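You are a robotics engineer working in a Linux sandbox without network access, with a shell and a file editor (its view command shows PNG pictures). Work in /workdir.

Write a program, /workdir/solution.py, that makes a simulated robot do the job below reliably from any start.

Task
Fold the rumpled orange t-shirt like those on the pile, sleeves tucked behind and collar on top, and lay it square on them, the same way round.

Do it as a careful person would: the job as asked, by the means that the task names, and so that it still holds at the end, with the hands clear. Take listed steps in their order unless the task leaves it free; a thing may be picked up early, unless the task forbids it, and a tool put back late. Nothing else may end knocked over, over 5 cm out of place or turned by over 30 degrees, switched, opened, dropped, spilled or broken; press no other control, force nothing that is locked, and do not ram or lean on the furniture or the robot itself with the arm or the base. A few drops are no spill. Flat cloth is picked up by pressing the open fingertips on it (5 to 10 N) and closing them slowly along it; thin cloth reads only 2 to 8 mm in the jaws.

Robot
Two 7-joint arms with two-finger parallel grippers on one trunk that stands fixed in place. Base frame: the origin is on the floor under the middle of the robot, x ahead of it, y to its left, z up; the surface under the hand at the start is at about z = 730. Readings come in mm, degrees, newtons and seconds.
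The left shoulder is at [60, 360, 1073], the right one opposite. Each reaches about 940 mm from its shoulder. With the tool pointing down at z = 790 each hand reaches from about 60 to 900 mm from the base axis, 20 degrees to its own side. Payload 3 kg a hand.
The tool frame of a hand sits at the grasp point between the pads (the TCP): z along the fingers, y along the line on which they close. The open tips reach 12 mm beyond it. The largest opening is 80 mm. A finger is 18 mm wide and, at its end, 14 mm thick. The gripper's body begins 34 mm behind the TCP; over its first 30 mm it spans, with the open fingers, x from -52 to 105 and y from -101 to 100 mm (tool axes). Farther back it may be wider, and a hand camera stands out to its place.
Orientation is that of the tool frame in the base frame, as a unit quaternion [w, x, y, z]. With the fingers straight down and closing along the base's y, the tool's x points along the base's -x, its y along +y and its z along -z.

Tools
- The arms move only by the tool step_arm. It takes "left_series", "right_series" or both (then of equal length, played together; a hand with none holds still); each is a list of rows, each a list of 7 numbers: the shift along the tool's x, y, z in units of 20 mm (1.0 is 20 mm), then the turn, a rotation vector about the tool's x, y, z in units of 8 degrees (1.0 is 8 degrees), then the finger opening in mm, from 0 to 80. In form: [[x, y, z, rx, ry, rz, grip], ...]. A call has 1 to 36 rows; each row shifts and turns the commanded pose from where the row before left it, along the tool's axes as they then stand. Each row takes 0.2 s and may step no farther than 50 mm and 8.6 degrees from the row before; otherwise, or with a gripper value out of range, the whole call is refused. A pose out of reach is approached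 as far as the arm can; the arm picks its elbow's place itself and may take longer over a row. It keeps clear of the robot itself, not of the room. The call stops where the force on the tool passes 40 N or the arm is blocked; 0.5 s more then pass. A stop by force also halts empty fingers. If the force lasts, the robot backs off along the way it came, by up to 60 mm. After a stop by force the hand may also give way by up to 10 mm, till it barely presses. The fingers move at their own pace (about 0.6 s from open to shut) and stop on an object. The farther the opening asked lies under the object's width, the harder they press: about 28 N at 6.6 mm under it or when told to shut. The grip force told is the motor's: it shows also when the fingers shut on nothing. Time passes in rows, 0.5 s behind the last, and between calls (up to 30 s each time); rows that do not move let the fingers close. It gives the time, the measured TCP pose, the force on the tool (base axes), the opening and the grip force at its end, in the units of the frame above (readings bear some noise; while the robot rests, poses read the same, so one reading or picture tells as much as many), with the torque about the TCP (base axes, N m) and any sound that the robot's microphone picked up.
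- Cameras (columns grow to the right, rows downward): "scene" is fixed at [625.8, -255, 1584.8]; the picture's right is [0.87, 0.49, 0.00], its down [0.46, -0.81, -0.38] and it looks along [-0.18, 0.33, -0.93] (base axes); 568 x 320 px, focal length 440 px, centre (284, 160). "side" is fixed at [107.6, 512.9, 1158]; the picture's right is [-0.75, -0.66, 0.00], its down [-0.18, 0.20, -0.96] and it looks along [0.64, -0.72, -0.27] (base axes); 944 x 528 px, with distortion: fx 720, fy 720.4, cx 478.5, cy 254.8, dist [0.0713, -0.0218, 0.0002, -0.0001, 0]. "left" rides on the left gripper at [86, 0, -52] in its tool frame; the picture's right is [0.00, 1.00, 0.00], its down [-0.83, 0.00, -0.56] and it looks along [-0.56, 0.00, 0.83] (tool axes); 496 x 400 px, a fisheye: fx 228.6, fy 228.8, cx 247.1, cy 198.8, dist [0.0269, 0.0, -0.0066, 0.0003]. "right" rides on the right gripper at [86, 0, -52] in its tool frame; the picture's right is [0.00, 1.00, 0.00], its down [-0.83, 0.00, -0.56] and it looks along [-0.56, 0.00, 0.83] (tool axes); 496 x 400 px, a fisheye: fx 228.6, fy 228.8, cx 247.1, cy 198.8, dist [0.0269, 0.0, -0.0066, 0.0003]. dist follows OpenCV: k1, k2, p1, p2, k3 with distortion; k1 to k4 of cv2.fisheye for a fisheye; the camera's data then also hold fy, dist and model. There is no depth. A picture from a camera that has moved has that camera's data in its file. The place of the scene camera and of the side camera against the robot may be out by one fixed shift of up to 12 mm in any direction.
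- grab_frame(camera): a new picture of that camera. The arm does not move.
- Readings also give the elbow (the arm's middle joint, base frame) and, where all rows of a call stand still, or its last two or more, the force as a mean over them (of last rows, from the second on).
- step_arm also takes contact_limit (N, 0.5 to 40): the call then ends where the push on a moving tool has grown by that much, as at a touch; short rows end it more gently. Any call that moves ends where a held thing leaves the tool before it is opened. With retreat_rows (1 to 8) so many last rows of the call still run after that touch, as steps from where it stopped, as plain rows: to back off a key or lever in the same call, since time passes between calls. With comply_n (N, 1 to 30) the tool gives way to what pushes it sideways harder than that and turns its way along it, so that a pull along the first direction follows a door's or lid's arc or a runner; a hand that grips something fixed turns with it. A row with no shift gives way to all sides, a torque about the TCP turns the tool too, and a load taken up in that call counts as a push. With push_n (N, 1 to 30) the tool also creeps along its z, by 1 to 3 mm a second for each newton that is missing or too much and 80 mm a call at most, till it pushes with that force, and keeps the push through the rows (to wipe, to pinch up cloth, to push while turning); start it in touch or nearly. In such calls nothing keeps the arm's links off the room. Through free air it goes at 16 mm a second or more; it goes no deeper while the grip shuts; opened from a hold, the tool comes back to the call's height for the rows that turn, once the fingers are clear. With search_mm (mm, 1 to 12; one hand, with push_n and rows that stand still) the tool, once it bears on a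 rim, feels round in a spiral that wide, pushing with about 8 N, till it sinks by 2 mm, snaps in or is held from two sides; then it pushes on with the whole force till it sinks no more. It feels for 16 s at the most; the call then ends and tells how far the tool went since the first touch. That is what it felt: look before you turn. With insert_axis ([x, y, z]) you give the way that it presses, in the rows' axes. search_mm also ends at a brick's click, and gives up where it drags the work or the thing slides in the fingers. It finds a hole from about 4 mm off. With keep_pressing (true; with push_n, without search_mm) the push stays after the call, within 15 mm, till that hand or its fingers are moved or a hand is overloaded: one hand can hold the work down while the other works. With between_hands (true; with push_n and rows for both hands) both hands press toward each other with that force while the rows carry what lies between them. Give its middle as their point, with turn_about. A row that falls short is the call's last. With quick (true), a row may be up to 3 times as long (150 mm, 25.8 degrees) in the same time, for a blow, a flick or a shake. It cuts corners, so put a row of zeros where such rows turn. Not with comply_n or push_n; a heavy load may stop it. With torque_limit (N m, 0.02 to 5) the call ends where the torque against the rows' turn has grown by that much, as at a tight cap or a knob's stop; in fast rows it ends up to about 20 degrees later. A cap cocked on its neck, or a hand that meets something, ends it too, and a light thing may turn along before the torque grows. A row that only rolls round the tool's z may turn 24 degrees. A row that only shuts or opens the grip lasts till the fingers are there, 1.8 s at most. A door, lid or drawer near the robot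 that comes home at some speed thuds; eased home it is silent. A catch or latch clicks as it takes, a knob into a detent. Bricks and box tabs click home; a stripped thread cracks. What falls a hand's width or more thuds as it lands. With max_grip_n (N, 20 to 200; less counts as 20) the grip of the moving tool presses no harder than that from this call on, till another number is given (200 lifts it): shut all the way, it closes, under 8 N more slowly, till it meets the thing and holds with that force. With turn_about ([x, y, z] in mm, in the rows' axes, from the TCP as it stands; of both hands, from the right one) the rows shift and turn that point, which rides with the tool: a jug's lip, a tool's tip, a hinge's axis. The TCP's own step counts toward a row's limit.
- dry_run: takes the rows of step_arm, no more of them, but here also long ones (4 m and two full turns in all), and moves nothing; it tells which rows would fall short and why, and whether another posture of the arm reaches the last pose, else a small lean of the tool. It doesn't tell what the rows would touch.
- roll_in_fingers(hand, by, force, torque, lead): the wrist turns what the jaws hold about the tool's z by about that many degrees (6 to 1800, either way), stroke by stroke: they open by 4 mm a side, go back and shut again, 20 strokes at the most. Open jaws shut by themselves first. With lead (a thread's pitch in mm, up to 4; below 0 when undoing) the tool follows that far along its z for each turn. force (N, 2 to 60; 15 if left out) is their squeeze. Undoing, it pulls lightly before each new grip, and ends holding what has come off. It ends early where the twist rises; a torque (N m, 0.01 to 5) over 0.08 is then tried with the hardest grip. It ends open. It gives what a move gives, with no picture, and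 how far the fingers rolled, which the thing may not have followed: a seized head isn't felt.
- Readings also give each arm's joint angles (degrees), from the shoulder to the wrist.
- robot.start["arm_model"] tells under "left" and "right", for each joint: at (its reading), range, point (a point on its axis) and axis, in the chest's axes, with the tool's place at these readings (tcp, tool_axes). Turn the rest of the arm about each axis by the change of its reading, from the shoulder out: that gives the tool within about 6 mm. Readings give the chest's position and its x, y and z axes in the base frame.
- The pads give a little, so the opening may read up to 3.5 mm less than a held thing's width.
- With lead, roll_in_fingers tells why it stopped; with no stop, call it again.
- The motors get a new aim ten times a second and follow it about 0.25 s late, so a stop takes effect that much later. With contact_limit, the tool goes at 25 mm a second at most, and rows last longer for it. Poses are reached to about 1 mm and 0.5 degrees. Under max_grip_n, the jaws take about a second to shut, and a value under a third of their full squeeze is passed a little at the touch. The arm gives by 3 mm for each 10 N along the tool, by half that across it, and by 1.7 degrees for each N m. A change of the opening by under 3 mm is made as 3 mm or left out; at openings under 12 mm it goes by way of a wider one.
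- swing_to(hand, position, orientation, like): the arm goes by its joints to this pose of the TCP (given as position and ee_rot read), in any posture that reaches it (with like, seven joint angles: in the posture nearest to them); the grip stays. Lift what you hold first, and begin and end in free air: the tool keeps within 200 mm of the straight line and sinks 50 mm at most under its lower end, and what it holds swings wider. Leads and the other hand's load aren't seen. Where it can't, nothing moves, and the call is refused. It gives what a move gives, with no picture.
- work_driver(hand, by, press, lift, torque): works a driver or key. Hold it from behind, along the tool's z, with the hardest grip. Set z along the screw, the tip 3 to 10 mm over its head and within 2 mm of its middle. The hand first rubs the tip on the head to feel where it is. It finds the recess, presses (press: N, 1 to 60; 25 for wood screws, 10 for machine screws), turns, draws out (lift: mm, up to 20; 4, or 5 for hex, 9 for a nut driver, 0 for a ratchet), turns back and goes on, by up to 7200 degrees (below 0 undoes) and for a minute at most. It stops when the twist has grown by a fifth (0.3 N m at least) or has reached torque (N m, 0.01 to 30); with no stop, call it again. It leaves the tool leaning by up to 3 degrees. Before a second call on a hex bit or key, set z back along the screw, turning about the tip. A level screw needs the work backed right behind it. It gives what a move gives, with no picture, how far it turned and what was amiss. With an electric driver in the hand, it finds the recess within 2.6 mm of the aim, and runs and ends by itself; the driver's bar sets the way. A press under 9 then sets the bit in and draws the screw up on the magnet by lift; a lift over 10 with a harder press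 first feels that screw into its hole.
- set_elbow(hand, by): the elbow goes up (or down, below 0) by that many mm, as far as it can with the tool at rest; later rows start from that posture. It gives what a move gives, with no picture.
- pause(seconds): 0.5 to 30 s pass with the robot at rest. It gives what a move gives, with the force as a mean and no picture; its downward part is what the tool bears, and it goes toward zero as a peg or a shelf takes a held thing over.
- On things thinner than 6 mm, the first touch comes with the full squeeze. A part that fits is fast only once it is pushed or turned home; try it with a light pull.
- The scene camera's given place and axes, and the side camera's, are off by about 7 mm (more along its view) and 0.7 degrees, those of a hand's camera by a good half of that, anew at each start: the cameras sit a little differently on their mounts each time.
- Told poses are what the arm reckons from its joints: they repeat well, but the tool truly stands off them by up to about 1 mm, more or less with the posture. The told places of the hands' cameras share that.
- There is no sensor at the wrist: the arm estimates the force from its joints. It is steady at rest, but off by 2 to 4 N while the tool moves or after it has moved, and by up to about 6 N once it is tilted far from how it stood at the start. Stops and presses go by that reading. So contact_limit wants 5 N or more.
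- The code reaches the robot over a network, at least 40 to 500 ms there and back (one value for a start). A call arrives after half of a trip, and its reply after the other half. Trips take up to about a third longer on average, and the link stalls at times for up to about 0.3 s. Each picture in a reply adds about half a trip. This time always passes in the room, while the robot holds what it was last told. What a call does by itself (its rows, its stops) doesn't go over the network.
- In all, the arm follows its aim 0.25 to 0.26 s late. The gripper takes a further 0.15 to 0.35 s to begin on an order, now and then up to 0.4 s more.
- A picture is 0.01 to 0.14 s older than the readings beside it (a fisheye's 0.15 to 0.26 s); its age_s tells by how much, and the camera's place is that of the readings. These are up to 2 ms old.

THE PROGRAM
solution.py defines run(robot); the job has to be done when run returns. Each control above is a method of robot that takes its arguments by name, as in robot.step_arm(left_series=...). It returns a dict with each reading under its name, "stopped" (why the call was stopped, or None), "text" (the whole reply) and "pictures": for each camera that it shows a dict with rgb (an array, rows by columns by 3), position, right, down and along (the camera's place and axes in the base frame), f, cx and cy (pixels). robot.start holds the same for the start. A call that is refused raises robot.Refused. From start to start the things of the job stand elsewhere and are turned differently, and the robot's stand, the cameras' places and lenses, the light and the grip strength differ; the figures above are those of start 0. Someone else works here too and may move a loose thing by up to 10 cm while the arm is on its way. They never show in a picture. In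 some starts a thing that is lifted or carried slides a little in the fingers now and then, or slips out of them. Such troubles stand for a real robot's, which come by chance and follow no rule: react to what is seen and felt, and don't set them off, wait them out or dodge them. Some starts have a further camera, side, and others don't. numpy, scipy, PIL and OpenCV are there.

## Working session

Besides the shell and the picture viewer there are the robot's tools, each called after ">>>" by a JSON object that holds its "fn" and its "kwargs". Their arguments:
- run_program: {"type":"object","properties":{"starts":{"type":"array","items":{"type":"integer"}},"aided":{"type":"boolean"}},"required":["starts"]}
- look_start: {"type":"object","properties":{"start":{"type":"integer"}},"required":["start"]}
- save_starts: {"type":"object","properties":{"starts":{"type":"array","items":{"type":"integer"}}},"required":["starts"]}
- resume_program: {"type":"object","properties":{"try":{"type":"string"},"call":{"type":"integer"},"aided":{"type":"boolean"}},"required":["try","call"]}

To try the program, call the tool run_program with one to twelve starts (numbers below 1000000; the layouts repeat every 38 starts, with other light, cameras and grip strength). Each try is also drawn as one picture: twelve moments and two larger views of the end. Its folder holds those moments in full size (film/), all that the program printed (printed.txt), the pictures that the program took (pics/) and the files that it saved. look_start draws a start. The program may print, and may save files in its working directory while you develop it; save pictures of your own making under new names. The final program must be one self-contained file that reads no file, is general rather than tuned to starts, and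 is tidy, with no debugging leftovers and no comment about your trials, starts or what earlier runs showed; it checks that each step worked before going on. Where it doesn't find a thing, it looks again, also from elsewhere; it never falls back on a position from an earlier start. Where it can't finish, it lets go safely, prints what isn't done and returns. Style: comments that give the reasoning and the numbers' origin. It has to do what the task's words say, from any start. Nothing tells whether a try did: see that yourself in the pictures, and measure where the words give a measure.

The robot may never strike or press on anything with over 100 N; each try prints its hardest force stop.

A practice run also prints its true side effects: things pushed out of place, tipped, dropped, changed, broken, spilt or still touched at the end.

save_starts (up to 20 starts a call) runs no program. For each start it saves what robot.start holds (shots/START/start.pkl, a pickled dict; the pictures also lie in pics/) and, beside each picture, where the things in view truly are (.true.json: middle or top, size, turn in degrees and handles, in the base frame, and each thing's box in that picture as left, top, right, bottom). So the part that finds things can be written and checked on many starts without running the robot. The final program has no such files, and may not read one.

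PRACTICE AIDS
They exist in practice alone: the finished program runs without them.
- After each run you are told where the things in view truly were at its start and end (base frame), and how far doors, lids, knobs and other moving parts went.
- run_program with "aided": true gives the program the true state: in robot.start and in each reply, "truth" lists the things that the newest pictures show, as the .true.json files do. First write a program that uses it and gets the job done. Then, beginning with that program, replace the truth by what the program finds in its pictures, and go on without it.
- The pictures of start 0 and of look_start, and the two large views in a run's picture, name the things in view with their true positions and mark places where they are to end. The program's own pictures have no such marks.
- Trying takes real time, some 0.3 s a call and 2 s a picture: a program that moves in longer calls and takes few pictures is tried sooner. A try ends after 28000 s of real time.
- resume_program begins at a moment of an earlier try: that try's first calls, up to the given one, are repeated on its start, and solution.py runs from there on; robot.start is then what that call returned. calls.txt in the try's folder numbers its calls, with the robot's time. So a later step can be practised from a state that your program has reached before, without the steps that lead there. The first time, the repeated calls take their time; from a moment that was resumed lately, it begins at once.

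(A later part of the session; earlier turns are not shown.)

View /workdir/view/b.jpg

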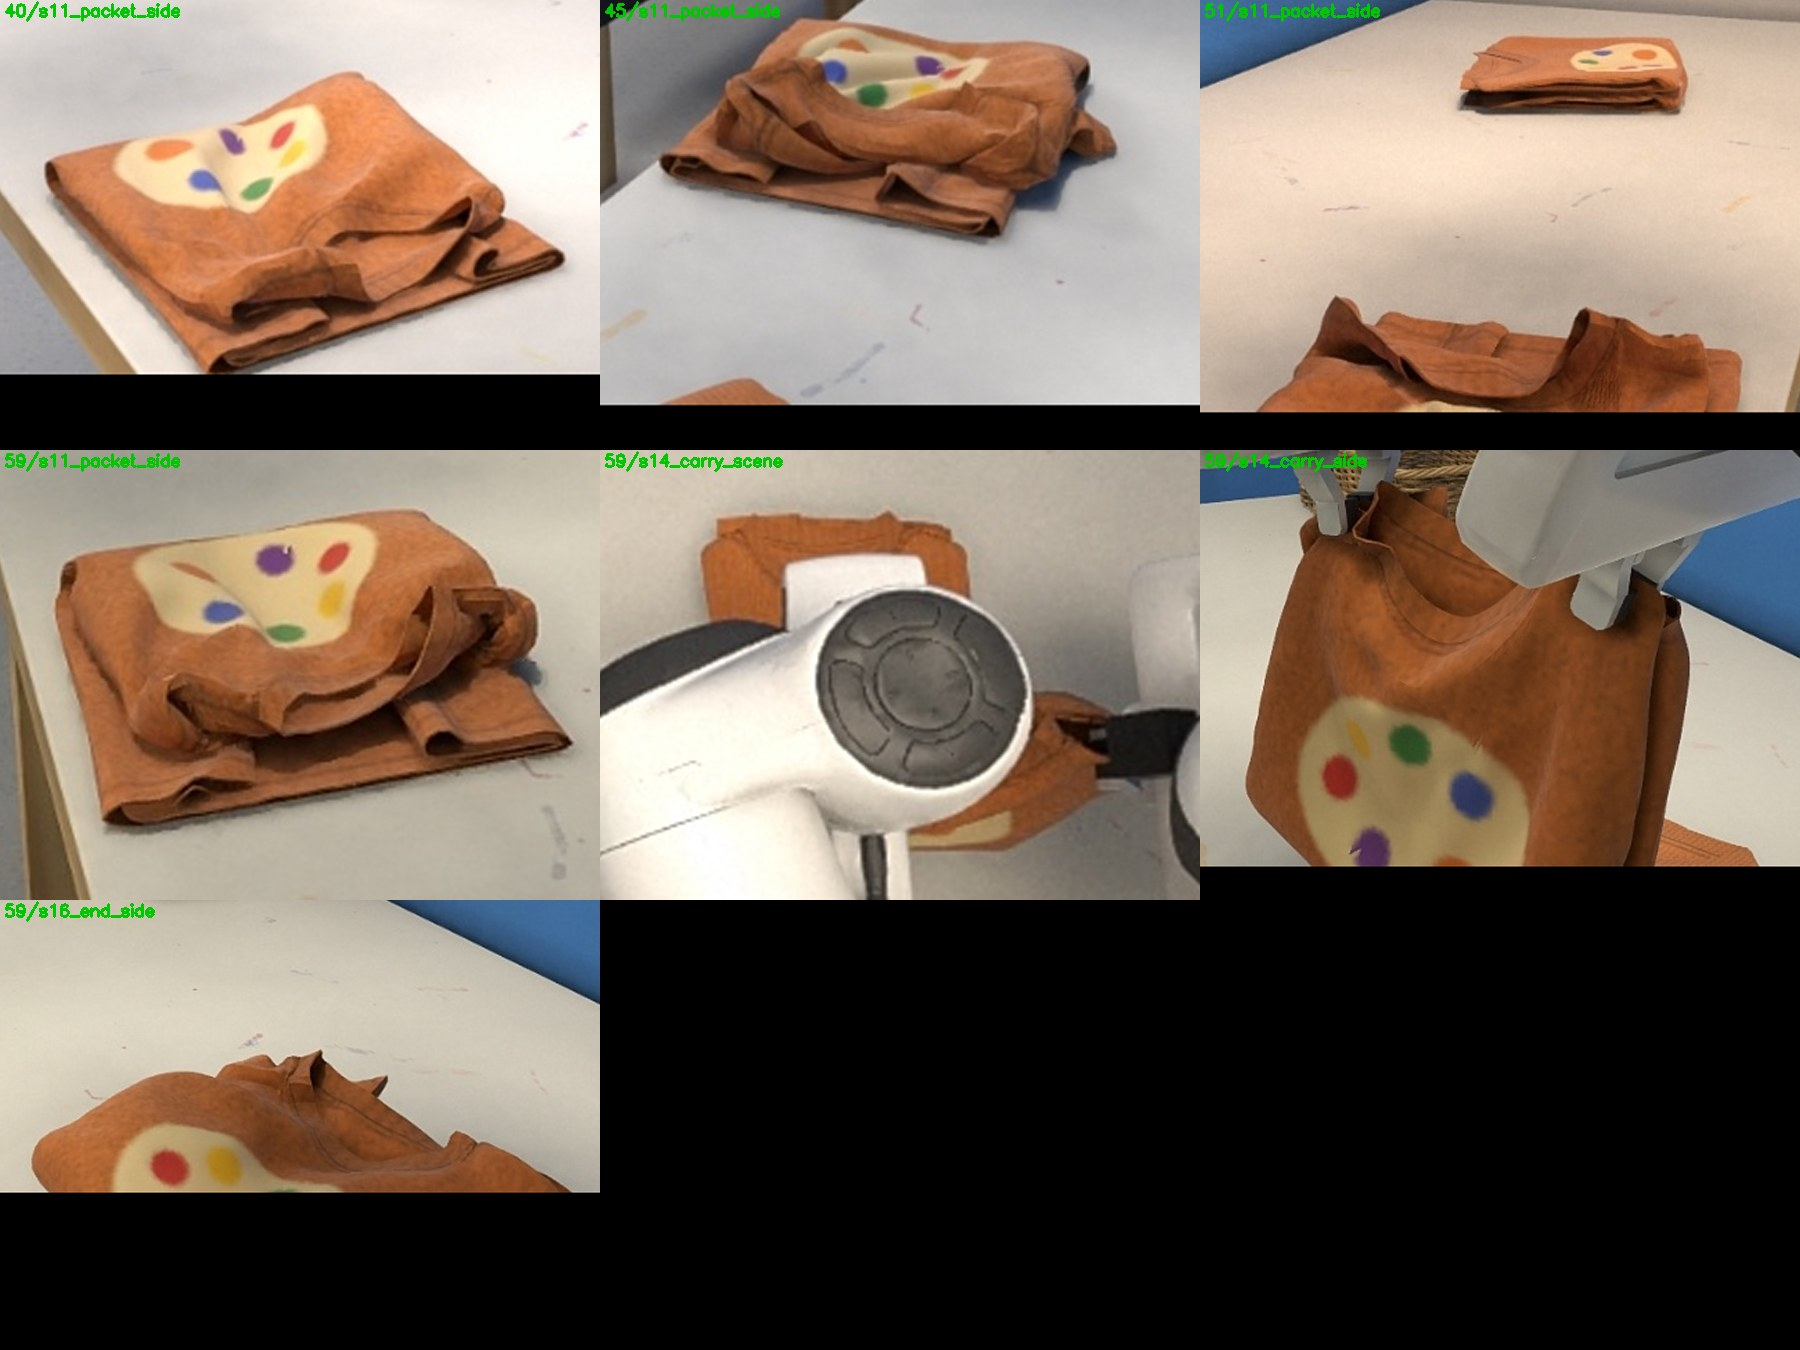

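```bash
cd /workdir && wc -l src/*.py && cat src/a_motion.py
```

```text
  273 src/a_motion.py
   78 src/b2_shape.py
  150 src/b3_finding.py
  138 src/b_vision.py
  549 src/c_job.py
   55 src/z_dev.py
 1243 total
import contextlib
import itertools
import re

import cv2
import numpy as np
from scipy.spatial import cKDTree
from scipy.spatial.transform import Rotation, Slerp

TABLE = 730.0
HANDS = ("left", "right")
OUT = {"left": 1.0, "right": -1.0}      # sign of y on a hand's own side
SHOULDER = {h: np.array([60.0, 360.0 * OUT[h], 1073.0]) for h in HANDS}
DOWN = np.diag([-1.0, 1.0, -1.0])       # fingers down, closing along y
TIP = 12.0                              # the fingertips reach this far past the TCP


class Trouble(Exception):
    """A step did not come out as planned; the table has to be looked at anew."""


def other(hand):
    return "right" if hand == "left" else "left"


def unit(v):
    v = np.asarray(v, float)
    return v / max(np.linalg.norm(v), 1e-9)


def heading(v):
    return float(np.degrees(np.arctan2(v[1], v[0])))


def way(degrees):
    return np.array([np.cos(np.radians(degrees)), np.sin(np.radians(degrees))])


def wrap(degrees, middle=0.0, period=360.0):
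    return (degrees - middle + period / 2) % period - period / 2 + middle


# ---------------------------------------------------------------- moving

def spare_reach(hand, position, finger_axis):
    """How much farther (mm) the wrist could go. From the arm model: the wrist centre lies
    207 mm behind the TCP and 88 mm off the tool's axis, and at most 719 mm from the shoulder."""
    to_shoulder = SHOULDER[hand] - (position - 207.0 * finger_axis)
    along = np.sum(to_shoulder * finger_axis, -1)
    across = np.sqrt(np.maximum(np.sum(to_shoulder ** 2, -1) - along ** 2, 0.0))
    return 719.0 - np.hypot(along, across - 88.0)


def attitude(yaw, pitch, roll):
    """Tool axes. At yaw 0 the hand's camera is on the robot's side and looks ahead;
    a positive pitch swings the fingers ahead, a positive roll to the hand's left."""
    angles = np.stack([yaw, -np.asarray(pitch), roll], -1)
    return Rotation.from_euler("ZYX", angles, degrees=True).as_matrix() @ DOWN


def ease_of_reach(hand, position, finger_axis):
    """Zero where the wrist is neither stretched out nor folded up, else the mm that are missing.
    The elbow's range lets the wrist come no nearer to the shoulder than 212 mm."""
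    spare = spare_reach(hand, position, finger_axis)
    return np.minimum(spare - 8.0, 0.0) + np.minimum(719.0 - spare - 228.0, 0.0)


def leaned(hand, poses):
    """Tool axes for rows of poses, leaning to or from the shoulder as far as reach demands."""
    axes = attitude(poses[:, 3], poses[:, 4], poses[:, 5])
    out = poses[:, :3] - SHOULDER[hand]
    hinge = np.stack([out[:, 1], -out[:, 0], 0 * out[:, 0]], -1)
    hinge /= np.linalg.norm(hinge, axis=1, keepdims=True)
    z = axes[:, :, 2]
    hinge[spare_reach(hand, poses[:, :3], z) > 250] *= -1
    leans = np.radians(np.arange(0.0, 70.0, 0.5))[:, None, None]
    tried = (z * np.cos(leans) + np.cross(hinge, z) * np.sin(leans)
             + hinge * np.sum(hinge * z, -1, keepdims=True) * (1 - np.cos(leans)))
    best = np.argmax(ease_of_reach(hand, poses[:, :3], tried), 0)
    return Rotation.from_rotvec(hinge * leans[best, 0]).as_matrix() @ axes


def between(frames, places):
    """Poses at fractional places in a list of them; the fingers take each opening at once."""
    poses = np.stack([np.interp(places, np.arange(len(frames)), c) for c in frames.T], 1)
    poses[:, 6] = frames[np.ceil(places - 1e-6).astype(int), 6]
    return poses


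def level_pitch(hand, position, yaw, wanted=0.0):
    """The pitch nearest to the wanted one that brings a spot in reach with both fingertips level,
    and the mm of reach still missing. Beyond 22 degrees the hand's camera would touch the table."""
    pitches = np.array(sorted(np.arange(-35.0, 22.5), key=lambda p: abs(p - wanted)))
    ease = ease_of_reach(hand, np.asarray(position), attitude(yaw + 0 * pitches, pitches, 0 * pitches)[:, :, 2])
    return pitches[np.argmax(ease)], -ease.max()


def stance(hand, spot, yaw, surface=TABLE):
    """Place, yaw and pitch for a pinch. Leaning sideways lifts one fingertip off the cloth, so far
    out the hand rather turns a little. 20 mm of missing reach make a lean of about 7 degrees."""
    tried = []
    for turn in (0, 15, -15, 30, -30, 45, -45, 60, -60):
        pitch, missing = level_pitch(hand, [*spot, surface + TIP], yaw + turn)
        tried.append((max(missing, 20.0), abs(turn), yaw + turn, pitch))
    _, _, yaw, pitch = min(tried)
    return dict(xy=np.asarray(spot), yaw=yaw, pitch=pitch, roll=0)


class Arms:
    """Both arms, steered by poses [x, y, z, yaw, pitch, roll, opening] in the base frame."""

    def __init__(self, robot):
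        self.robot = robot
        self.now = robot.start
        self.script = None              # while a list, moves are noted in it and not made
        self.aim = {}
        for h in HANDS:
            self.aim[h] = np.full(7, 0.0 if self.now[h + "_grasp_force"] > 10 else min(self.opening(h), 80.0))
            self._take_measured(h)

    def at(self, hand):
        return np.array(self.now[hand + "_position"], float)

    def axes(self, hand):
        w, x, y, z = self.now[hand + "_ee_rot"]
        return Rotation.from_quat([x, y, z, w]).as_matrix()

    def opening(self, hand):
        return float(self.now[hand + "_grip_width"])

    def holds(self, hand):
        """Shut on nothing the jaws read 0, on this cloth 2 to 8 mm."""
        return self.aim[hand][6] == 0 and self.opening(hand) > 1.2

    def picture(self, hand):
        return self.robot.grab_frame(camera=hand)["pictures"][hand]

    def _take_measured(self, hand):
        yaw, pitch, roll = Rotation.from_matrix(self.axes(hand) @ DOWN).as_euler("ZYX", degrees=True)
        self.aim[hand][:6] = [*self.at(hand), wrap(yaw, -60 * OUT[hand]), -pitch, roll]

    def _keyframes(self, hand, steps, count):
        """Each step is a dict that changes the pose, or some of xy, x, y, z, yaw, pitch, roll and grip."""
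        slots = {"pose": slice(0, 7), "xy": slice(0, 2), "x": 0, "y": 1, "z": 2, "yaw": 3, "pitch": 4, "roll": 5, "grip": 6}
        frames = [self.aim[hand].copy()]
        for step in list(steps) + [{}] * (count - len(steps)):
            frames.append(frames[-1].copy())
            for name, value in step.items():
                frames[-1][slots[name]] = value
        return np.array(frames)

    def move(self, steps, pace=45.0, ease=0, wait=0, **options):
        """Take the hands through their lists of steps, in time with each other. pace is in mm a
        row; ease spreads the start and the stop over that many rows, so that hanging cloth
        swings less; wait adds rows at rest."""
        count = max(len(s) for s in steps.values())
        frames = {h: self._keyframes(h, steps.get(h, []), count) for h in HANDS}
        if self.script is not None:
            self.script += [{h: frames[h][k + 1] for h in HANDS} for k in range(count)]
            self.aim = {h: frames[h][-1].copy() for h in HANDS}
            return
        grid = np.linspace(0, count, 60 * count + 1)
        dense, axes, cost = {}, {}, np.zeros(len(grid) - 1)
        for h in steps:
            dense[h] = between(frames[h], grid)
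            axes[h] = Rotation.from_matrix(leaned(h, dense[h]))
            shift = np.linalg.norm(np.diff(dense[h][:, :3], axis=0), axis=1)
            turn = np.degrees((axes[h][:-1].inv() * axes[h][1:]).magnitude())
            cost = np.maximum(cost, np.maximum(shift / pace, turn / 7.5))   # a row turns 8.6 at most
        done = np.concatenate([[0.0], np.cumsum(cost + 1e-6)])
        rows = max(int(np.ceil(done[-1] + ease - 0.01)), 1)
        k = np.arange(rows) + 0.5
        speed = np.minimum(1.0, np.minimum(k, rows - k) / ease) if ease else np.ones(rows)
        place = np.interp(np.cumsum(speed) / speed.sum() * done[-1], done, np.arange(len(grid)))
        place = np.concatenate([place, place[-1:].repeat(wait)])
        paths = {h: (between(frames[h], place / 60), Slerp(np.arange(len(grid)), axes[h])(place).as_matrix()) for h in steps}
        for first in range(0, len(place), 36):
            self._play({h: (p[first:first + 36], r[first:first + 36]) for h, (p, r) in paths.items()}, options)

    def rows(self, steps, **options):
        """Play the steps as they are, one to a row, and go on from the height where they end."""
        poses = {h: self._keyframes(h, steps[h], len(steps[h]))[1:] for h in steps}
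        self._play({h: (p, leaned(h, p)) for h, p in poses.items()}, options)
        for h in steps:
            self.aim[h][2] = self.at(h)[2]

    def _series(self, paths, longest=(49.5, 8.5)):
        """Rows, each in the tool's axes as the row before leaves them."""
        series = {}
        for h, (poses, axes) in paths.items():
            position, frame, rows = self.at(h), self.axes(h), []
            for pose, wanted in zip(poses, axes):
                shift = frame.T @ (pose[:3] - position)
                turn = np.degrees(Rotation.from_matrix(frame.T @ wanted).as_rotvec())
                shift *= min(1.0, longest[0] / max(np.linalg.norm(shift), 1e-9))
                turn *= min(1.0, longest[1] / max(np.linalg.norm(turn), 1e-9))
                rows.append([*(shift / 20).tolist(), *(turn / 8).tolist(), float(pose[6])])
                position = position + frame @ shift
                frame = frame @ Rotation.from_rotvec(turn, degrees=True).as_matrix()
            series[h + "_series"] = rows
        return series

    def _play(self, paths, options):
        self.now = self.robot.step_arm(**self._series(paths), **options)
        short = False
        for h, (poses, _) in paths.items():
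            self.aim[h] = poses[-1].copy()
            if np.linalg.norm(self.at(h) - poses[-1, :3]) > 12 or self.now["stopped"]:
                short = True
                self._take_measured(h)
        if short:
            raise Trouble("a move fell short: %s" % (self.now["stopped"] or "out of reach"))

    def swing(self, hand, pose, elbow):
        """Go by the joints to a pose in free air, with the elbow from upright (0) to turned out (1).
        Turned out, it keeps the forearms apart, and the wrist from lining up with the forearm."""
        inward = -OUT[hand] * heading(pose[:2] - SHOULDER[hand][:2])
        like = [inward - 60 * elbow, 55 * elbow, 75 * elbow, 125, -60 * elbow, 55, inward + OUT[hand] * pose[3] + 20 * elbow]
        x, y, z, w = Rotation.from_matrix(leaned(hand, pose[None])[0]).as_quat().tolist()
        try:
            self.now = self.robot.swing_to(hand=hand, position=pose[:3].tolist(), orientation=[w, x, y, z],
                                           like=[float(a) for a in like])
        except self.robot.Refused as refusal:
            log('swing refused', refusal)
            return False
        self.aim[hand][:6] = pose[:6]
        if np.linalg.norm(self.at(hand) - pose[:3]) > 12 or self.now["stopped"]:
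            self._take_measured(hand)
        return True

    def travel(self, goals, clear=TABLE + 200.0, upright=True):
        """Take empty hands up and over to poses in free air. An arm that has wound itself up goes
        by its joints instead, and so does one whose elbow has strayed from upright."""
        poses = {h: self._keyframes(h, [goals[h]], 1)[-1] for h in goals}
        try:
            self.move({h: [dict(z=max(self.aim[h][2], clear)), goals[h]] for h in goals})
        except Trouble:
            if "force" in str(self.now["stopped"]):
                raise
        for h in goals:
            if np.linalg.norm(self.at(h) - poses[h][:3]) > 12 or (upright and abs(self.now[h + "_joint angles"][2]) > 35):
                self.swing(h, poses[h], 0.0)
        if any(np.linalg.norm(self.at(h) - poses[h][:3]) > 12 for h in goals):
            self.move({h: [goals[h]] for h in goals})

    def perform(self, act, hands=HANDS, elbow=0.0):
        """Carry out the moves of act, whose first pose is in free air. An arm cannot change its
        posture while it holds cloth, so a dry run first picks elbows that get through all of them."""
        aim, self.script = {h: self.aim[h].copy() for h in HANDS}, []
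        try:
            act()
        finally:
            script, self.script, self.aim = self.script, None, aim
        frames = {h: np.array([s[h] for s in script]) for h in hands}
        self.travel({h: dict(pose=frames[h][0]) for h in hands}, upright=not elbow)
        places = np.linspace(0, len(script) - 1, 36 // (len(script) - 1) * (len(script) - 1) + 1)[1:]
        paths = {h: (between(frames[h], places), leaned(h, between(frames[h], places))) for h in hands}
        posture, got = dict.fromkeys(hands, 0.0), {}

        def adopt(elbows):
            for h, e in zip(hands, elbows):
                if posture[h] != e and self.swing(h, frames[h][0], e):
                    posture[h] = e

        for elbows in sorted(itertools.product((0.0, 0.5, 1.0), repeat=len(hands)), key=lambda e: np.abs(np.subtract(e, elbow)).sum()):
            adopt(elbows)
            text = self.robot.dry_run(**self._series(paths, (np.inf, np.inf)))["text"]
            got[elbows] = min([int(row) for row in re.findall(r"row (\d+):", text)], default=np.inf)
            if got[elbows] == np.inf:
                break
        adopt(max(got, key=got.get))
        log('PERFORM', act.__qualname__.split('.')[1], len(places), got)
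        act()
```

```bash
cd /workdir && cat src/c_job.py
```

```text
# ---------------------------------------------------------------- the job

def across_reach(x, radius):
    """How far past the robot's middle a hand gets at that x, within that radius of its shoulder."""
    return np.sqrt(radius ** 2 - (x - SHOULDER["left"][0]) ** 2) - SHOULDER["left"][1]


def radius(hand, points):
    """Level distance from a hand's shoulder. Upright at the table, a hand works from 290 to 790 mm."""
    return np.linalg.norm(np.asarray(points) - SHOULDER[hand][:2], axis=-1)


class Job:
    def __init__(self, robot):
        self.arms = Arms(robot)
        self.near = None                # x of the table's near edge
        self.pile = None
        self.home = None                # where the pile belongs, while it stands elsewhere
        self.stacked = False

    # ------------------------------------------------------------ places

    @property
    def xn(self):
        """Near edge of the open shirt. The work keeps to the table's front 430 mm; the basket is behind."""
        return self.near + np.clip(330 - self.near, 30, 48)

    @property
    def yc(self):
        """Middle of the open shirt, which lies just left of the pile."""
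        return max(self.pile.leftmost() + 32 + LENGTH / 2, 10)

    # ------------------------------------------------------------ looking

    def overview(self, x, y, z=400.0):
        self.arms.travel({h: dict(x=x, y=y + 200 * OUT[h], z=TABLE + z, yaw=-90 * OUT[h], pitch=-5, roll=0, grip=80)
                          for h in HANDS}, TABLE + 150)
        return [self.arms.picture(h) for h in HANDS]

    def survey(self):
        """Look over the whole table, from farther right and left too if its edge or the pile does not show."""
        for y in (0, -150, 120):
            self.arms.travel({h: dict(x=480, y=y - 70 + 260 * OUT[h], z=TABLE + 490, yaw=0, pitch=-5, roll=0, grip=80) for h in HANDS})
            cameras = [self.arms.picture(h) for h in HANDS] + self.overview(500, y, 470)
            self.near = self.near or find_edge(cameras[2:])
            spot = None if self.pile is None else self.pile.origin
            self.pile = find_pile(cameras[1], spot) or find_pile(cameras[3], spot) or find_pile(cameras[0], spot) or self.pile
            if self.near and self.pile:
                log('near', self.near, 'pile', self.pile.origin.round(), round(self.pile.angle, 1), 'yc', round(self.yc), 'xn', self.xn)
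                return cameras
        raise Trouble("the pile or the table's edge does not show")

    def shirt_in(self, cameras, height):
        """The plan view, and the mask of the cloth that lies beside the pile."""
        corners = self.pile.box(PILE_SIZE + 8)
        plan = Plan(cameras, TABLE + height, np.vstack([np.column_stack([corners, [z] * 4]) for z in (TABLE, PILE_TOP - 6)]))
        things = [mask for mask in (opened(m, 5) for m in plan.garments()) if area(mask) > 20000]    # a heap covers 50000
        if not things:
            raise Trouble("the shirt does not show")
        return plan, max(things, key=area)

    def look(self, y, height, tag='look'):
        plan, mask = self.shirt_in(self.overview(max(self.xn + 125, 440), y), height)
        dbg(tag, plan, masks=[mask])
        if tag in ('strip', 'packet'): snap(tag)
        return plan, mask

    def over_pile(self, spot):
        """A picture from straight above: at this pitch the camera is 63 mm behind the fingers."""
        self.arms.travel({"right": dict(xy=np.clip(spot + [0, -20], [400, -900], [800, 0]), z=TABLE + 340, yaw=90, pitch=-20, roll=0, grip=80)})
        return self.arms.picture("right")

    def locate_pile(self, spot):
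        for shift in ((0, 0), (-60, -90), (60, 90)):
            pile = find_pile(self.over_pile(spot + shift), spot)
            if pile is not None:
                log('pile', pile.origin.round(), round(pile.angle, 1))
                self.pile = pile
                return
        raise Trouble("the pile does not show")

    def stack_outline(self, spot):
        """The pile by its outline alone, as a shirt on it hides its print."""
        mask = stack_mask(Plan([self.over_pile(spot)], PILE_TOP), spot)
        middle, _, angle = cv2.minAreaRect(points_of(mask).astype(np.float32))
        return Frame(middle, wrap(angle, self.pile.angle, 90))

    # ------------------------------------------------------------ handling

    def park(self, hand):
        self.arms.travel({hand: dict(x=430, y=560 * OUT[hand], z=TABLE + 400, yaw=-90 * OUT[hand], pitch=0, roll=0)})

    def pinch(self, stances, opening=44.0, surface=TABLE + 3.0, approach=True):
        """Press the open fingertips on the cloth and close them. From the pile's height down they
        go slowly, so that nothing is hit hard should it have been moved under them."""
        arms = self.arms
        z = surface + TIP
        down = {h: dict(stances[h], grip=opening) for h in stances}
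        arms.move({h: [dict(down[h], z=z + 130)] * approach + [dict(down[h], z=z + 48)] for h in down}, ease=1)
        for _ in range(2):
            low = {h: z + 1 + (opening / 2 + 7) * abs(arms.axes(h)[2, 1]) + 9 * abs(arms.axes(h)[2, 0]) for h in down}
            arms.move({h: [dict(down[h], z=low[h])] for h in down}, pace=10, ease=1)
            if self.squeeze(down):
                return
            arms.move({h: [dict(z=z + 14, grip=opening)] for h in down})
        raise Trouble("a pinch caught nothing")

    def squeeze(self, hands):
        arms = self.arms
        if arms.script is not None:
            return True
        try:
            arms.rows({h: [{}, {}, dict(grip=0), {}] for h in hands}, push_n=7.0)
        except Trouble:
            # Fingertips that scrape the bare table can trip the force stop; they close without pressing then.
            arms.rows({h: [dict(grip=0), {}] for h in hands})
        log('pinched', {h: arms.opening(h) for h in hands})
        return all(arms.holds(h) for h in hands)

    def release(self, hands, opening=36.0):
        self.arms.move({h: [dict(grip=opening)] for h in hands})

    def set_aside(self, hand):
        """Let the shirt that hangs from this hand down on the free part of the table."""
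        arms = self.arms
        free = dict(x=max(self.near + 220, 450), y=self.yc, z=TABLE + 520, yaw=-90 * OUT[hand], pitch=0, roll=0)
        arms.travel({hand: free}, TABLE + 300, upright=False)
        arms.move({hand: [dict(z=TABLE + 90)]}, ease=2)
        self.release([hand], 60)
        arms.move({hand: [dict(z=TABLE + 250)]})

    def let_go(self):
        """After a mishap: one hand puts down whatever is still held, and both end open and clear."""
        arms = self.arms
        keeper = next((h for h in HANDS if arms.holds(h)), None)
        for hand in sorted(HANDS, key=lambda h: h == keeper):
            for step in ([self.set_aside] if hand == keeper else []) + [lambda h: self.release([h], 60), self.park]:
                with contextlib.suppress(Trouble):
                    step(hand)

    # ------------------------------------------------------------ opening the shirt

    def find_shirt(self):
        """The shirt's mask and its leftmost tip. From the pile, or from beyond the left hand's reach,
        the right hand fetches it first."""
        for _ in range(3):
            cameras = self.survey()
            try:
                plan, shirt = self.shirt_in(cameras, 8)
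            except Trouble:
                spot, surface = self.pile.place(60, 0), PILE_TOP + 30
            else:
                rim, middle = outline(shirt), points_of(shirt).mean(0)
                tip = rim[np.argmax((rim - middle)[:, 1] + 0.5 * np.linalg.norm(rim - middle, axis=1))]
                dbg('heap', plan, [tip], masks=[shirt])
                if radius("left", tip) < 840:
                    return shirt, tip
                spot, surface = middle, PILE_TOP + 10
            self.park("left")
            self.pinch({"right": stance("right", spot, 45, surface)}, 60, surface)
            self.set_aside("right")
        raise Trouble("the shirt does not show")

    def draw_out(self, tip, shirt):
        """The left hand lifts the shirt by a tip, so that the corner farthest from it hangs lowest, and
        lays that corner out on the table. Gives the corner, the cloth's mask and the corner's level
        distance from the hand."""
        arms, T = self.arms, TABLE
        direction = tip_direction(shirt, tip)
        self.park("right")
        self.pinch({"left": stance("left", tip - 20 * direction, wrap(heading(direction), -70, 180))})
        x, y = max(self.near + 180, 450), max(self.pile.leftmost() + 70, -150)
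        lift = {"left": [dict(xy=(tip + points_of(shirt).mean(0)) / 2, z=T + 250, pitch=0), dict(x=x, y=y, z=T + 600, yaw=0)]}
        for yaw, enough in ((0, 390), (-170, 385), (-40, 372)):
            arms.move(lift, ease=2, wait=2)
            arms.move({"left": [dict(y=y + 20, z=T + 560, yaw=yaw), dict(y=y + 190, z=T + 495), dict(y=y + 480, z=T + 290)],
                       "right": [{}, {}, dict(x=x, y=y + 60, z=T + 330, yaw=90, pitch=-15)]}, ease=2)
            plan, shirt = self.shirt_in([arms.picture("right")], 4)
            rim = outline(shirt)
            rim = rim[rim[:, 1] < y + 330]
            if not len(rim):
                raise Trouble("the shirt's lowest corner does not show")
            distances = np.linalg.norm(rim - arms.at("left")[:2], axis=1)
            tail, reach = rim[np.argmax(distances)], distances.max()
            log('tail', tail, round(reach))
            dbg('tail', plan, [tail], masks=[shirt])
            if reach > enough:
                return tail, shirt, min(reach, 408)
            lift = {"right": [dict(x=450, y=-450, z=T + 420)], "left": [dict(y=y + 350, z=T + 450), dict(y=y, z=T + 600)]}
        return tail, shirt, 0.0

    def lay_diagonal(self, tail, shirt, span):
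        """The right hand takes the tail too, both lay the shirt down toward the robot, and the left
        one lets go to look at it."""
        arms, T = self.arms, TABLE
        direction = tip_direction(shirt, tail)
        self.pinch({"right": stance("right", tail - 22 * direction, wrap(heading(direction) + 90, 0, 180))})
        xn, y, half = self.xn, self.yc + 20, (span + 92) / 2
        x0 = min(xn + 380, 890)
        arms.move({"left": [dict(z=T + 400), dict(x=x0, y=y + half, yaw=-90)],
                   "right": [dict(z=T + 200, pitch=0), dict(x=x0, y=y - half, z=T + 400, yaw=0)]}, ease=2, wait=2)
        arms.move({h: [dict(x=x0 - 110, z=T + 335), dict(x=xn + 10, z=T + 70)] for h in HANDS}, ease=2)
        arms.move({"left": [dict(y=y + half - 15, z=T + 35)], "right": [dict(z=T + 50)]})
        self.release(["left"], 50)
        arms.travel({"left": dict(x=max(xn + 170, 450), y=y + 90, z=T + 400, pitch=-10, grip=80)}, T + 150)
        plan, shirt = self.shirt_in([arms.picture("left")], 6)
        lie = Lie(shirt)
        log('diagonal', round(lie.score), round(lie.angle))
        dbg('diag', plan, [lie.place(52, 120)], polys=[CUT @ turned(lie.angle).T + lie.origin])
        return lie

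    def open_up(self, shirt, tip):
        """Get a sleeve's tip into the left hand and the hem's corner opposite into the right one. Those
        two lie farthest apart, so going from lowest point to lowest point ends at them. Then the left
        hand changes to the shoulder on the corner's side."""
        arms = self.arms
        for _ in range(5):
            tip, shirt, span = self.draw_out(tip, shirt)
            if not span:
                arms.move({"left": [dict(y=arms.aim["left"][1] + 120, z=TABLE + 60)]}, ease=2)
                self.release(["left"], 50)
                continue
            lie = self.lay_diagonal(tip, shirt, span)
            if lie.score > 400 and abs(wrap(lie.angle + 135)) < 25:
                self.pinch({"left": stance("left", lie.place(52, 120), wrap(lie.angle, -90, 180))})
                return self.hang_and_lay(span, 52, corner=True)
            self.release(["right"], 50)
            _, shirt = self.look(self.yc, 6)
            tip = min(outline(shirt), key=lambda point: point[1])
        raise Trouble("the shirt does not open")

    def hang_and_lay(self, span, top, corner=False):
        """Hang the shirt by one side and lay it down toward the robot. The hands are span apart, the left
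        one that far below the collar. With corner, the right one holds the hem's very corner."""
        arms, T, xn = self.arms, TABLE, self.xn
        y = {"left": self.yc + LENGTH / 2 - top, "right": self.yc + LENGTH / 2 - top - span}
        # The sleeve hangs 395 mm low; it is dragged a little, which straightens it.
        x0 = {h: min(xn + 465, 60 + np.sqrt(890 ** 2 - (y[h] - SHOULDER[h][1]) ** 2)) for h in HANDS}
        rise, pitch = {"left": 0, "right": 25 * corner}, {"left": 0, "right": 30 * corner}
        roll = {h: np.clip((radius(h, [xn, y[h]]) - 310) / 5, 0, 0 if corner else 20) * OUT[h] for h in HANDS}
        arms.move({h: [dict(z=T + 130), dict(x=x0[h] - 130, y=y[h], z=T + 415 + rise[h], yaw=-90 * OUT[h], pitch=pitch[h]),
                       dict(x=x0[h])] for h in HANDS}, ease=2, wait=3)
        arms.move({h: [dict(x=x0[h] - 10, z=T + 395 + rise[h]), dict(x=xn + 45, z=T + 50 + rise[h] / 2, pitch=pitch[h] / 2),
                       dict(x=xn + 8 - rise[h] / 2, z=T + 28, roll=roll[h], pitch=0)] for h in HANDS}, ease=2)
        self.release(HANDS)

    def turn_over(self, line, top):
        """Hanging by its far side, the shirt drops its pleats. It comes down on its other face, with
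        what lay beyond the pinches folded on top."""

        def act():
            self.pinch({h: stance(h, line[h], wrap(heading(line["left"] - line["right"]), -90 * OUT[h], 180)) for h in HANDS}, 36)
            self.hang_and_lay(np.linalg.norm(line["left"] - line["right"]) + 4, top)

        self.arms.perform(act)

    # ------------------------------------------------------------ folding

    def fold_near_side(self):
        """Turn the shirt over till it lies smooth and face down, its near side folded onto its back."""
        for turns in range(7):
            shirt = OpenShirt(*self.look(self.yc, 4, 'lie'))
            if turns and shirt.half_folded:
                return shirt
            line = shirt.line(121, 124)
            self.turn_over(line, shirt.local(line["left"])[0])
        raise Trouble("the shirt does not come to lie smooth")

    def fold_far_side(self, shirt):
        """Take the far sleeve and hem corner, and mirror them in a line alongside the near fold."""
        arms, T, edge = self.arms, TABLE, shirt.fold
        spots = {"left": shirt.sleeve - 32 * shirt.out + 3 * shirt.along, "right": shirt.corner - 18 * (shirt.along + shirt.out)}
        yaws = {"left": edge.angle + 90, "right": edge.angle + 180}
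        steps = {}
        for h, lift, width, used in (("left", 80, WIDTH, 80), ("right", 40, WIDTH - 13, 36)):
            along, across = edge.local(spots[h])
            end = 2 * width - across + used
            steps[h] = [dict(xy=edge.place(along, across + k * (end - across)), z=T + z, pitch=0)
                        for k, z in ((0.12, 15 + 0.6 * lift), (0.5, 15 + lift), (0.88, 22 + 0.5 * lift), (1, 25))]
            log('far', h, round(along), round(across), round(end))

        def act():
            lean = level_pitch("left", [*spots["left"], T + TIP], yaws["left"], 15)[0]
            self.pinch({"left": dict(xy=spots["left"], yaw=yaws["left"], pitch=lean, roll=0),
                        "right": stance("right", spots["right"], yaws["right"])}, 36)
            arms.move(steps, pace=20, ease=1)
            self.release(HANDS, 30)

        arms.perform(act)

    def abreast(self, middle, z, angle, roll=0.0, half=78.0, cameras=OUT):
        """Both hands side by side across the folded shirt, facing that way and closing along it.
        cameras has 1 for a hand's camera on the left, -1 on the right. Roll swings the fingers ahead."""
        return {h: dict(xy=middle + half * OUT[h] * way(angle + 90), z=z, roll=roll * cameras[h],
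                        yaw=wrap(angle - 90 * cameras[h], -60 * OUT[h])) for h in HANDS}

    def follow(self, stops, **options):
        self.arms.move({h: [stop[h] for stop in stops] for h in HANDS}, **options)

    def pinch_abreast(self, grip, opening, surface, cameras=OUT):
        """So close together, the hands lean apart and come in from their own sides. Near the robot the
        left one does the leaning, as the right one's wrist would line up with its forearm."""
        right = np.clip(0.13 * (grip["right"]["xy"][0] - 370), 0, 20)
        lean = {"left": min(28 - right, 20), "right": right}
        grip = {h: dict(grip[h], pitch=lean[h] * OUT[h] * cameras[h], grip=opening) for h in HANDS}
        self.arms.move({h: [dict(grip[h], xy=grip[h]["xy"] + [0, 110 * OUT[h]], z=TABLE + 220), dict(grip[h], z=TABLE + 100)]
                        for h in HANDS})
        self.pinch(grip, opening, surface, approach=False)

    def part(self):
        """Take the hands up, and the left one aside."""
        aim = self.arms.aim
        self.arms.move({h: [dict(z=aim[h][2] + 80), dict(y=aim[h][1] + 150 * (h == "left"), z=TABLE + 220, roll=0)] for h in HANDS})

    def fold_in_half(self, strip):
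        """Bring the shoulders over onto the hem. On the way the strip is drawn to the left as far as
        the pile will need room, or the hands' reach demands. Gives the y of the packet."""
        arms, T, angle = self.arms, TABLE, strip.angle - 180
        cameras = dict.fromkeys(HANDS, 1)       # the right one's would meet the left arm's foot
        half = np.clip(strip.widths[-1] / 2 - 20, 80, 92)
        reach = across_reach(self.xn + 20, 840)
        wanted = max(self.after(self.way_in(reach - 241)).leftmost() + 70, -40, strip.place(-strip.length / 2, 0)[1])
        start = strip.length / 2 - (33, 28)[V(2, 2)]
        top = min(wanted + 329, reach) - strip.origin[1]
        height = 227 + np.clip(wanted + 329 - reach, 0, 88)
        hem = max(top - 556 + height, -strip.length / 2)
        log('half hem', strip.place(hem, 0).round(), 'drawn', round(hem + strip.length / 2), 'top', strip.place(top, 0).round(), round(height))

        def at(s, z, slack=2.5):
            return self.abreast(strip.place(s, 0), T + z, angle, 0, half - slack, cameras)

        def act():
            self.pinch_abreast(at(start, 17, 0), 42, T + 4, cameras)
            self.follow([at(start + 0.35 * (top - start), 0.65 * height), at(top, height), at(hem + 195, 180)], pace=25, ease=2)
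            end = hem
            if arms.script is None:
                plan, mask = self.shirt_in([arms.picture(h) for h in HANDS], 6)
                end = strip.local(edge_point(mask, strip.place(hem + 120, 0), -strip.along))[0]
                dbg('hem', plan, [strip.place(end, 0)], masks=[mask])
                log('half seen', round(end - hem))
                if abs(end - hem) > 90:
                    raise Trouble("the hem is not where it was drawn to")
            land = (48, 64)[V(2)]
            self.follow([at(end + 150, 160), at(end + land + 25, 80), at(end + land, 34)], pace=22, ease=2)
            if V(3) == 2:
                self.follow([at(end + land, 28)], pace=10)
                arms.rows({h: [dict(at(end + land - 6 * k, 28)[h], grip=12 * k) for k in range(1, 6)] for h in HANDS})
            else:
                self.release(HANDS, 60)
            self.part()

        arms.perform(act, elbow=0.5)
        return strip.place(hem, 0)[1] + 110

    def carry(self, packet):
        """Take all layers at the shoulders, so that the packet hangs with its fold lowest. The fold
        comes down at the pile's near edge, and the hands go on to its collar."""
        arms, T, Z, pile = self.arms, TABLE, PILE_TOP, self.pile
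        down, tilt = ((37, -5), (37, 0), (50, -4))[V(3, 4)]
        start = packet.place(packet.length / 2 - down, 0)
        tilt *= start[1] - pile.leftmost() > 100
        log('variant: land', V(2), 'start', V(2, 2), 'unpinch', V(3) == 2, 'carry', down, tilt, 'unpinch', V(2, 2) != V(2))
        free = packet.length - down - 44
        hang, end = free + 20, free - 118
        over, turn = pile.place(-110, 0), wrap(pile.angle - packet.angle)

        def act():
            self.pinch_abreast(self.abreast(start, T + 17, packet.angle, tilt, 80), 80, T + 8)
            back = packet.place(20 - packet.length / 2, 0)
            self.follow([self.abreast(start + 0.3 * (back - start), T + 0.7 * hang, packet.angle), self.abreast(back, T + hang + 20, packet.angle)]
                        + [self.abreast(back + k * (over - back), Z + hang + 45, packet.angle + k * turn) for k in np.linspace(0, 1, 7)],
                        pace=30, ease=2, wait=4)
            if arms.script is None: snap('carry')
            self.follow([self.abreast(pile.place(s, 0), Z + z, pile.angle, roll) for s, z, roll in
                         ((-110, hang, 0), (-35, 0.75 * hang, 4), (end - 12, 70, 6), (end, 36, 6))], pace=22, ease=1)
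            if V(2, 2) != V(2):
                self.follow([self.abreast(pile.place(end, 0), Z + 27, pile.angle, 0)], pace=10)
                arms.rows({h: [dict(self.abreast(pile.place(end + 5.5 * k, 0), Z + 27, pile.angle, 0)[h], grip=11 * k) for k in range(1, 8)] for h in HANDS})
            else:
                self.release(HANDS, 76)
            self.stacked = arms.script is None
            self.part()

        arms.perform(act, elbow=0.5)

    def check_stack(self):
        self.park("left")
        picture = self.over_pile(self.pile.origin)
        dbg('end', Plan([picture], TABLE + 62), polys=[self.pile.box()])
        snap('end')
        faults = stack_faults(picture, self.pile)
        log('faults', faults)
        self.stacked = True or not faults
        if not self.stacked:
            raise Trouble("the shirt does not lie neatly on the pile: " + " and ".join(faults))

    # ------------------------------------------------------------ sliding the pile

    def stroke(self, pile, side, distance, tilt):
        """A shove from the side that lies that many degrees round from the pile's collar: the better
        hand for it, the mm of reach that it lacks, its first and last place, and the pile after it."""
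        outward = way(pile.angle + side)
        touch = pile.origin + outward * ((116 if abs(side) == 90 else 131) + TIP * np.sin(np.radians(tilt)))
        places = np.column_stack([touch + np.outer([25, -distance], outward), [TABLE + 17] * 2])
        fingers = attitude(heading(-outward), tilt, 0.0)[:, 2]
        lack = {h: -ease_of_reach(h, places, fingers).min() for h in HANDS}
        lack["left"] += 1 + max(-200 - places[:, 1].min(), 0)       # farther over, its forearm meets the trunk
        lack = {h: lack[h] + 5 * max(lack[h] - 50, 0) for h in HANDS}   # leaning more, the hand's body meets the pile
        hand = min(lack, key=lack.get)
        return hand, lack[hand], places, Frame(pile.origin - distance * outward, pile.angle)

    def after(self, legs):
        return Frame(self.pile.origin - sum(d * way(self.pile.angle + side) for side, d in legs), self.pile.angle)

    def route(self, choices, fault, tilt):
        """The cheapest of those lists of shoves; fault rates where the pile ends, in mm."""
        best = (np.inf, None)
        for cost, legs in sorted((20 * fault(self.after(legs)) + sum(d + 70 for _, d in legs), legs) for legs in choices):
            if cost >= best[0]:
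                break
            pile = self.pile
            for leg in legs:
                _, lack, _, pile = self.stroke(pile, *leg, tilt)
                cost += 10 * (lack + max(self.near + 70 - pile.origin[0], 0))
            best = min(best, (cost, legs))
        log('route', round(best[0]), best[1])
        return best[1]

    def shove(self, side, distance, tilt=0.0):
        """Slide the pile with both open fingertips; at the far right corner, that goes between them.
        Gives where the pile should be then."""
        arms = self.arms
        hand, lack, (first, last), after = self.stroke(self.pile, side, distance, tilt)
        log('shove', side, round(distance), hand, round(lack), first.round())
        push = unit(last - first)[:2]
        yaw = wrap(heading(push), -45 * OUT[hand], 180)

        def act():
            arms.move({hand: [dict(xy=first[:2], z=TABLE + 200, yaw=yaw, pitch=tilt * np.sign(way(yaw) @ push), roll=0, grip=80),
                              dict(z=TABLE + 75)]}, pace=30, ease=1)
            arms.move({hand: [dict(z=first[2])]}, pace=10)
            arms.move({hand: [dict(xy=last[:2])]}, pace=12, ease=1)
            arms.move({hand: [dict(xy=last[:2] - 25 * push, z=last[2] + 10), dict(z=TABLE + 200)]})

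        if hand == "left":
            self.park("right")
        try:
            arms.perform(act, [hand])
        except Trouble as trouble:
            log('shove trouble', trouble)
            arms.move({hand: [dict(xy=arms.at(hand)[:2] - 15 * push, z=arms.at(hand)[2] + 15), dict(z=TABLE + 200)]})
        if hand == "left":
            self.park("left")
        return after.origin

    def way_in(self, strip_y):
        """The shoves that slide the pile as little as is needed for both hands to work over it."""
        shoves = [(side, d) for side in (-41, 0, -90, 180) for d in range(40, 300, 20)]
        choices = [[]] + [[a] for a in shoves] + [[a, b] for a in shoves for b in shoves if a[0] != b[0]]

        def fault(pile):
            left, right = pile.place(-105, 85), pile.place(-105, -85)
            along, across = pile.local(self.pile.origin)
            back = max(radius("right", pile.place(-160, t)) for t in (0, across)) if along > 18 else np.inf
            missing = [radius("left", pile.place(65, 85)) - 870, 295 - radius("right", right), 335 - back,
                       (left - right) @ unit(SHOULDER["right"][:2] - right) - 95,
                       pile.leftmost() + 15 - strip_y, self.near + 100 - pile.origin[0]]
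            slack = 15.0 * np.any(pile.origin != self.pile.origin)
            return np.sum(np.maximum(np.add(missing, slack), 0))

        return self.route(choices, fault, 0.0)

    def make_room(self):
        """The right hand has to reach the near shoulder of the shirt, and that lies left of the pile."""
        shoulder = self.yc + LENGTH / 2 - 33
        if shoulder > across_reach(self.xn + 20, 845):
            self.park("left")
            self.home = self.home or self.pile
            self.locate_pile(self.shove(90, (shoulder - across_reach(self.xn + 20, 805)) / self.pile.along[0]))

    def bring_pile(self, packet):
        self.park("left")
        self.locate_pile(self.pile.origin)
        for _ in range(4):
            legs = self.way_in(points_of(packet.mask)[:, 1].min())
            if not legs:
                return
            self.home = self.home or self.pile
            self.locate_pile(self.shove(*legs[0]))

    def return_pile(self):
        """Slide the pile back to within 18 mm of where it stood."""
        if self.home is None:
            return
        self.park("left")
        seen = self.stack_outline(self.pile.origin)
        bias, twist = self.pile.origin - seen.origin, self.pile.angle - seen.angle
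        for _ in range(6):
            along, across = self.pile.local(self.home.origin)
            log('return', round(along), round(across), round(self.pile.angle - self.home.angle, 1))
            a, b = (180 if along > 0 else 0, abs(along)), (90 if across < 0 else -90, abs(across))
            legs = self.route([[], [a], [b], [a, b], [b, a]], lambda p: max(np.linalg.norm(p.origin - self.home.origin) - 18, 0), 20.0)
            if not legs:
                self.home = None
                return
            self.pile = Frame(self.shove(*legs[0], 20.0), self.pile.angle)
            seen = self.stack_outline(self.pile.origin)
            self.pile = Frame(seen.origin + bias, seen.angle + twist)
        raise Trouble("the pile does not slide back to its place")

    # ------------------------------------------------------------ all of it

    def work(self):
        if not self.stacked:
            shirt, tip = self.find_shirt()
            if self.home is not None and self.pile.origin[1] > self.home.origin[1]:
                self.return_pile()
                shirt, tip = self.find_shirt()
            self.open_up(shirt, tip)
            self.make_room()
            self.fold_far_side(self.fold_near_side())
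            y = self.fold_in_half(Folded(*self.look(self.yc, 12, 'strip'), 90))
            self.bring_pile(Folded(*self.look(y, 12, 'packet'), -90))
            self.carry(Folded(*self.look(y, 12, 'packet'), -90))
        self.check_stack()
        if self.home is not None:
            self.return_pile()
            self.check_stack()


def run(robot):
    job = Job(robot)
    for _ in range(ATTEMPTS()):
        try:
            job.work()
            print("The shirt lies folded on the pile.")
            return
        except Trouble as trouble:
            log('TROUBLE', trouble, [f.name for f in _tb.extract_tb(trouble.__traceback__)])
            print("Setback:", str(trouble)[:90])
            job.let_go()
    with contextlib.suppress(Trouble):
        job.return_pile()
    if not job.stacked:
        print("Not done: the shirt does not lie folded on the pile.")
    if job.home is not None:
        print("Not done: the pile is not back in its place.")
```

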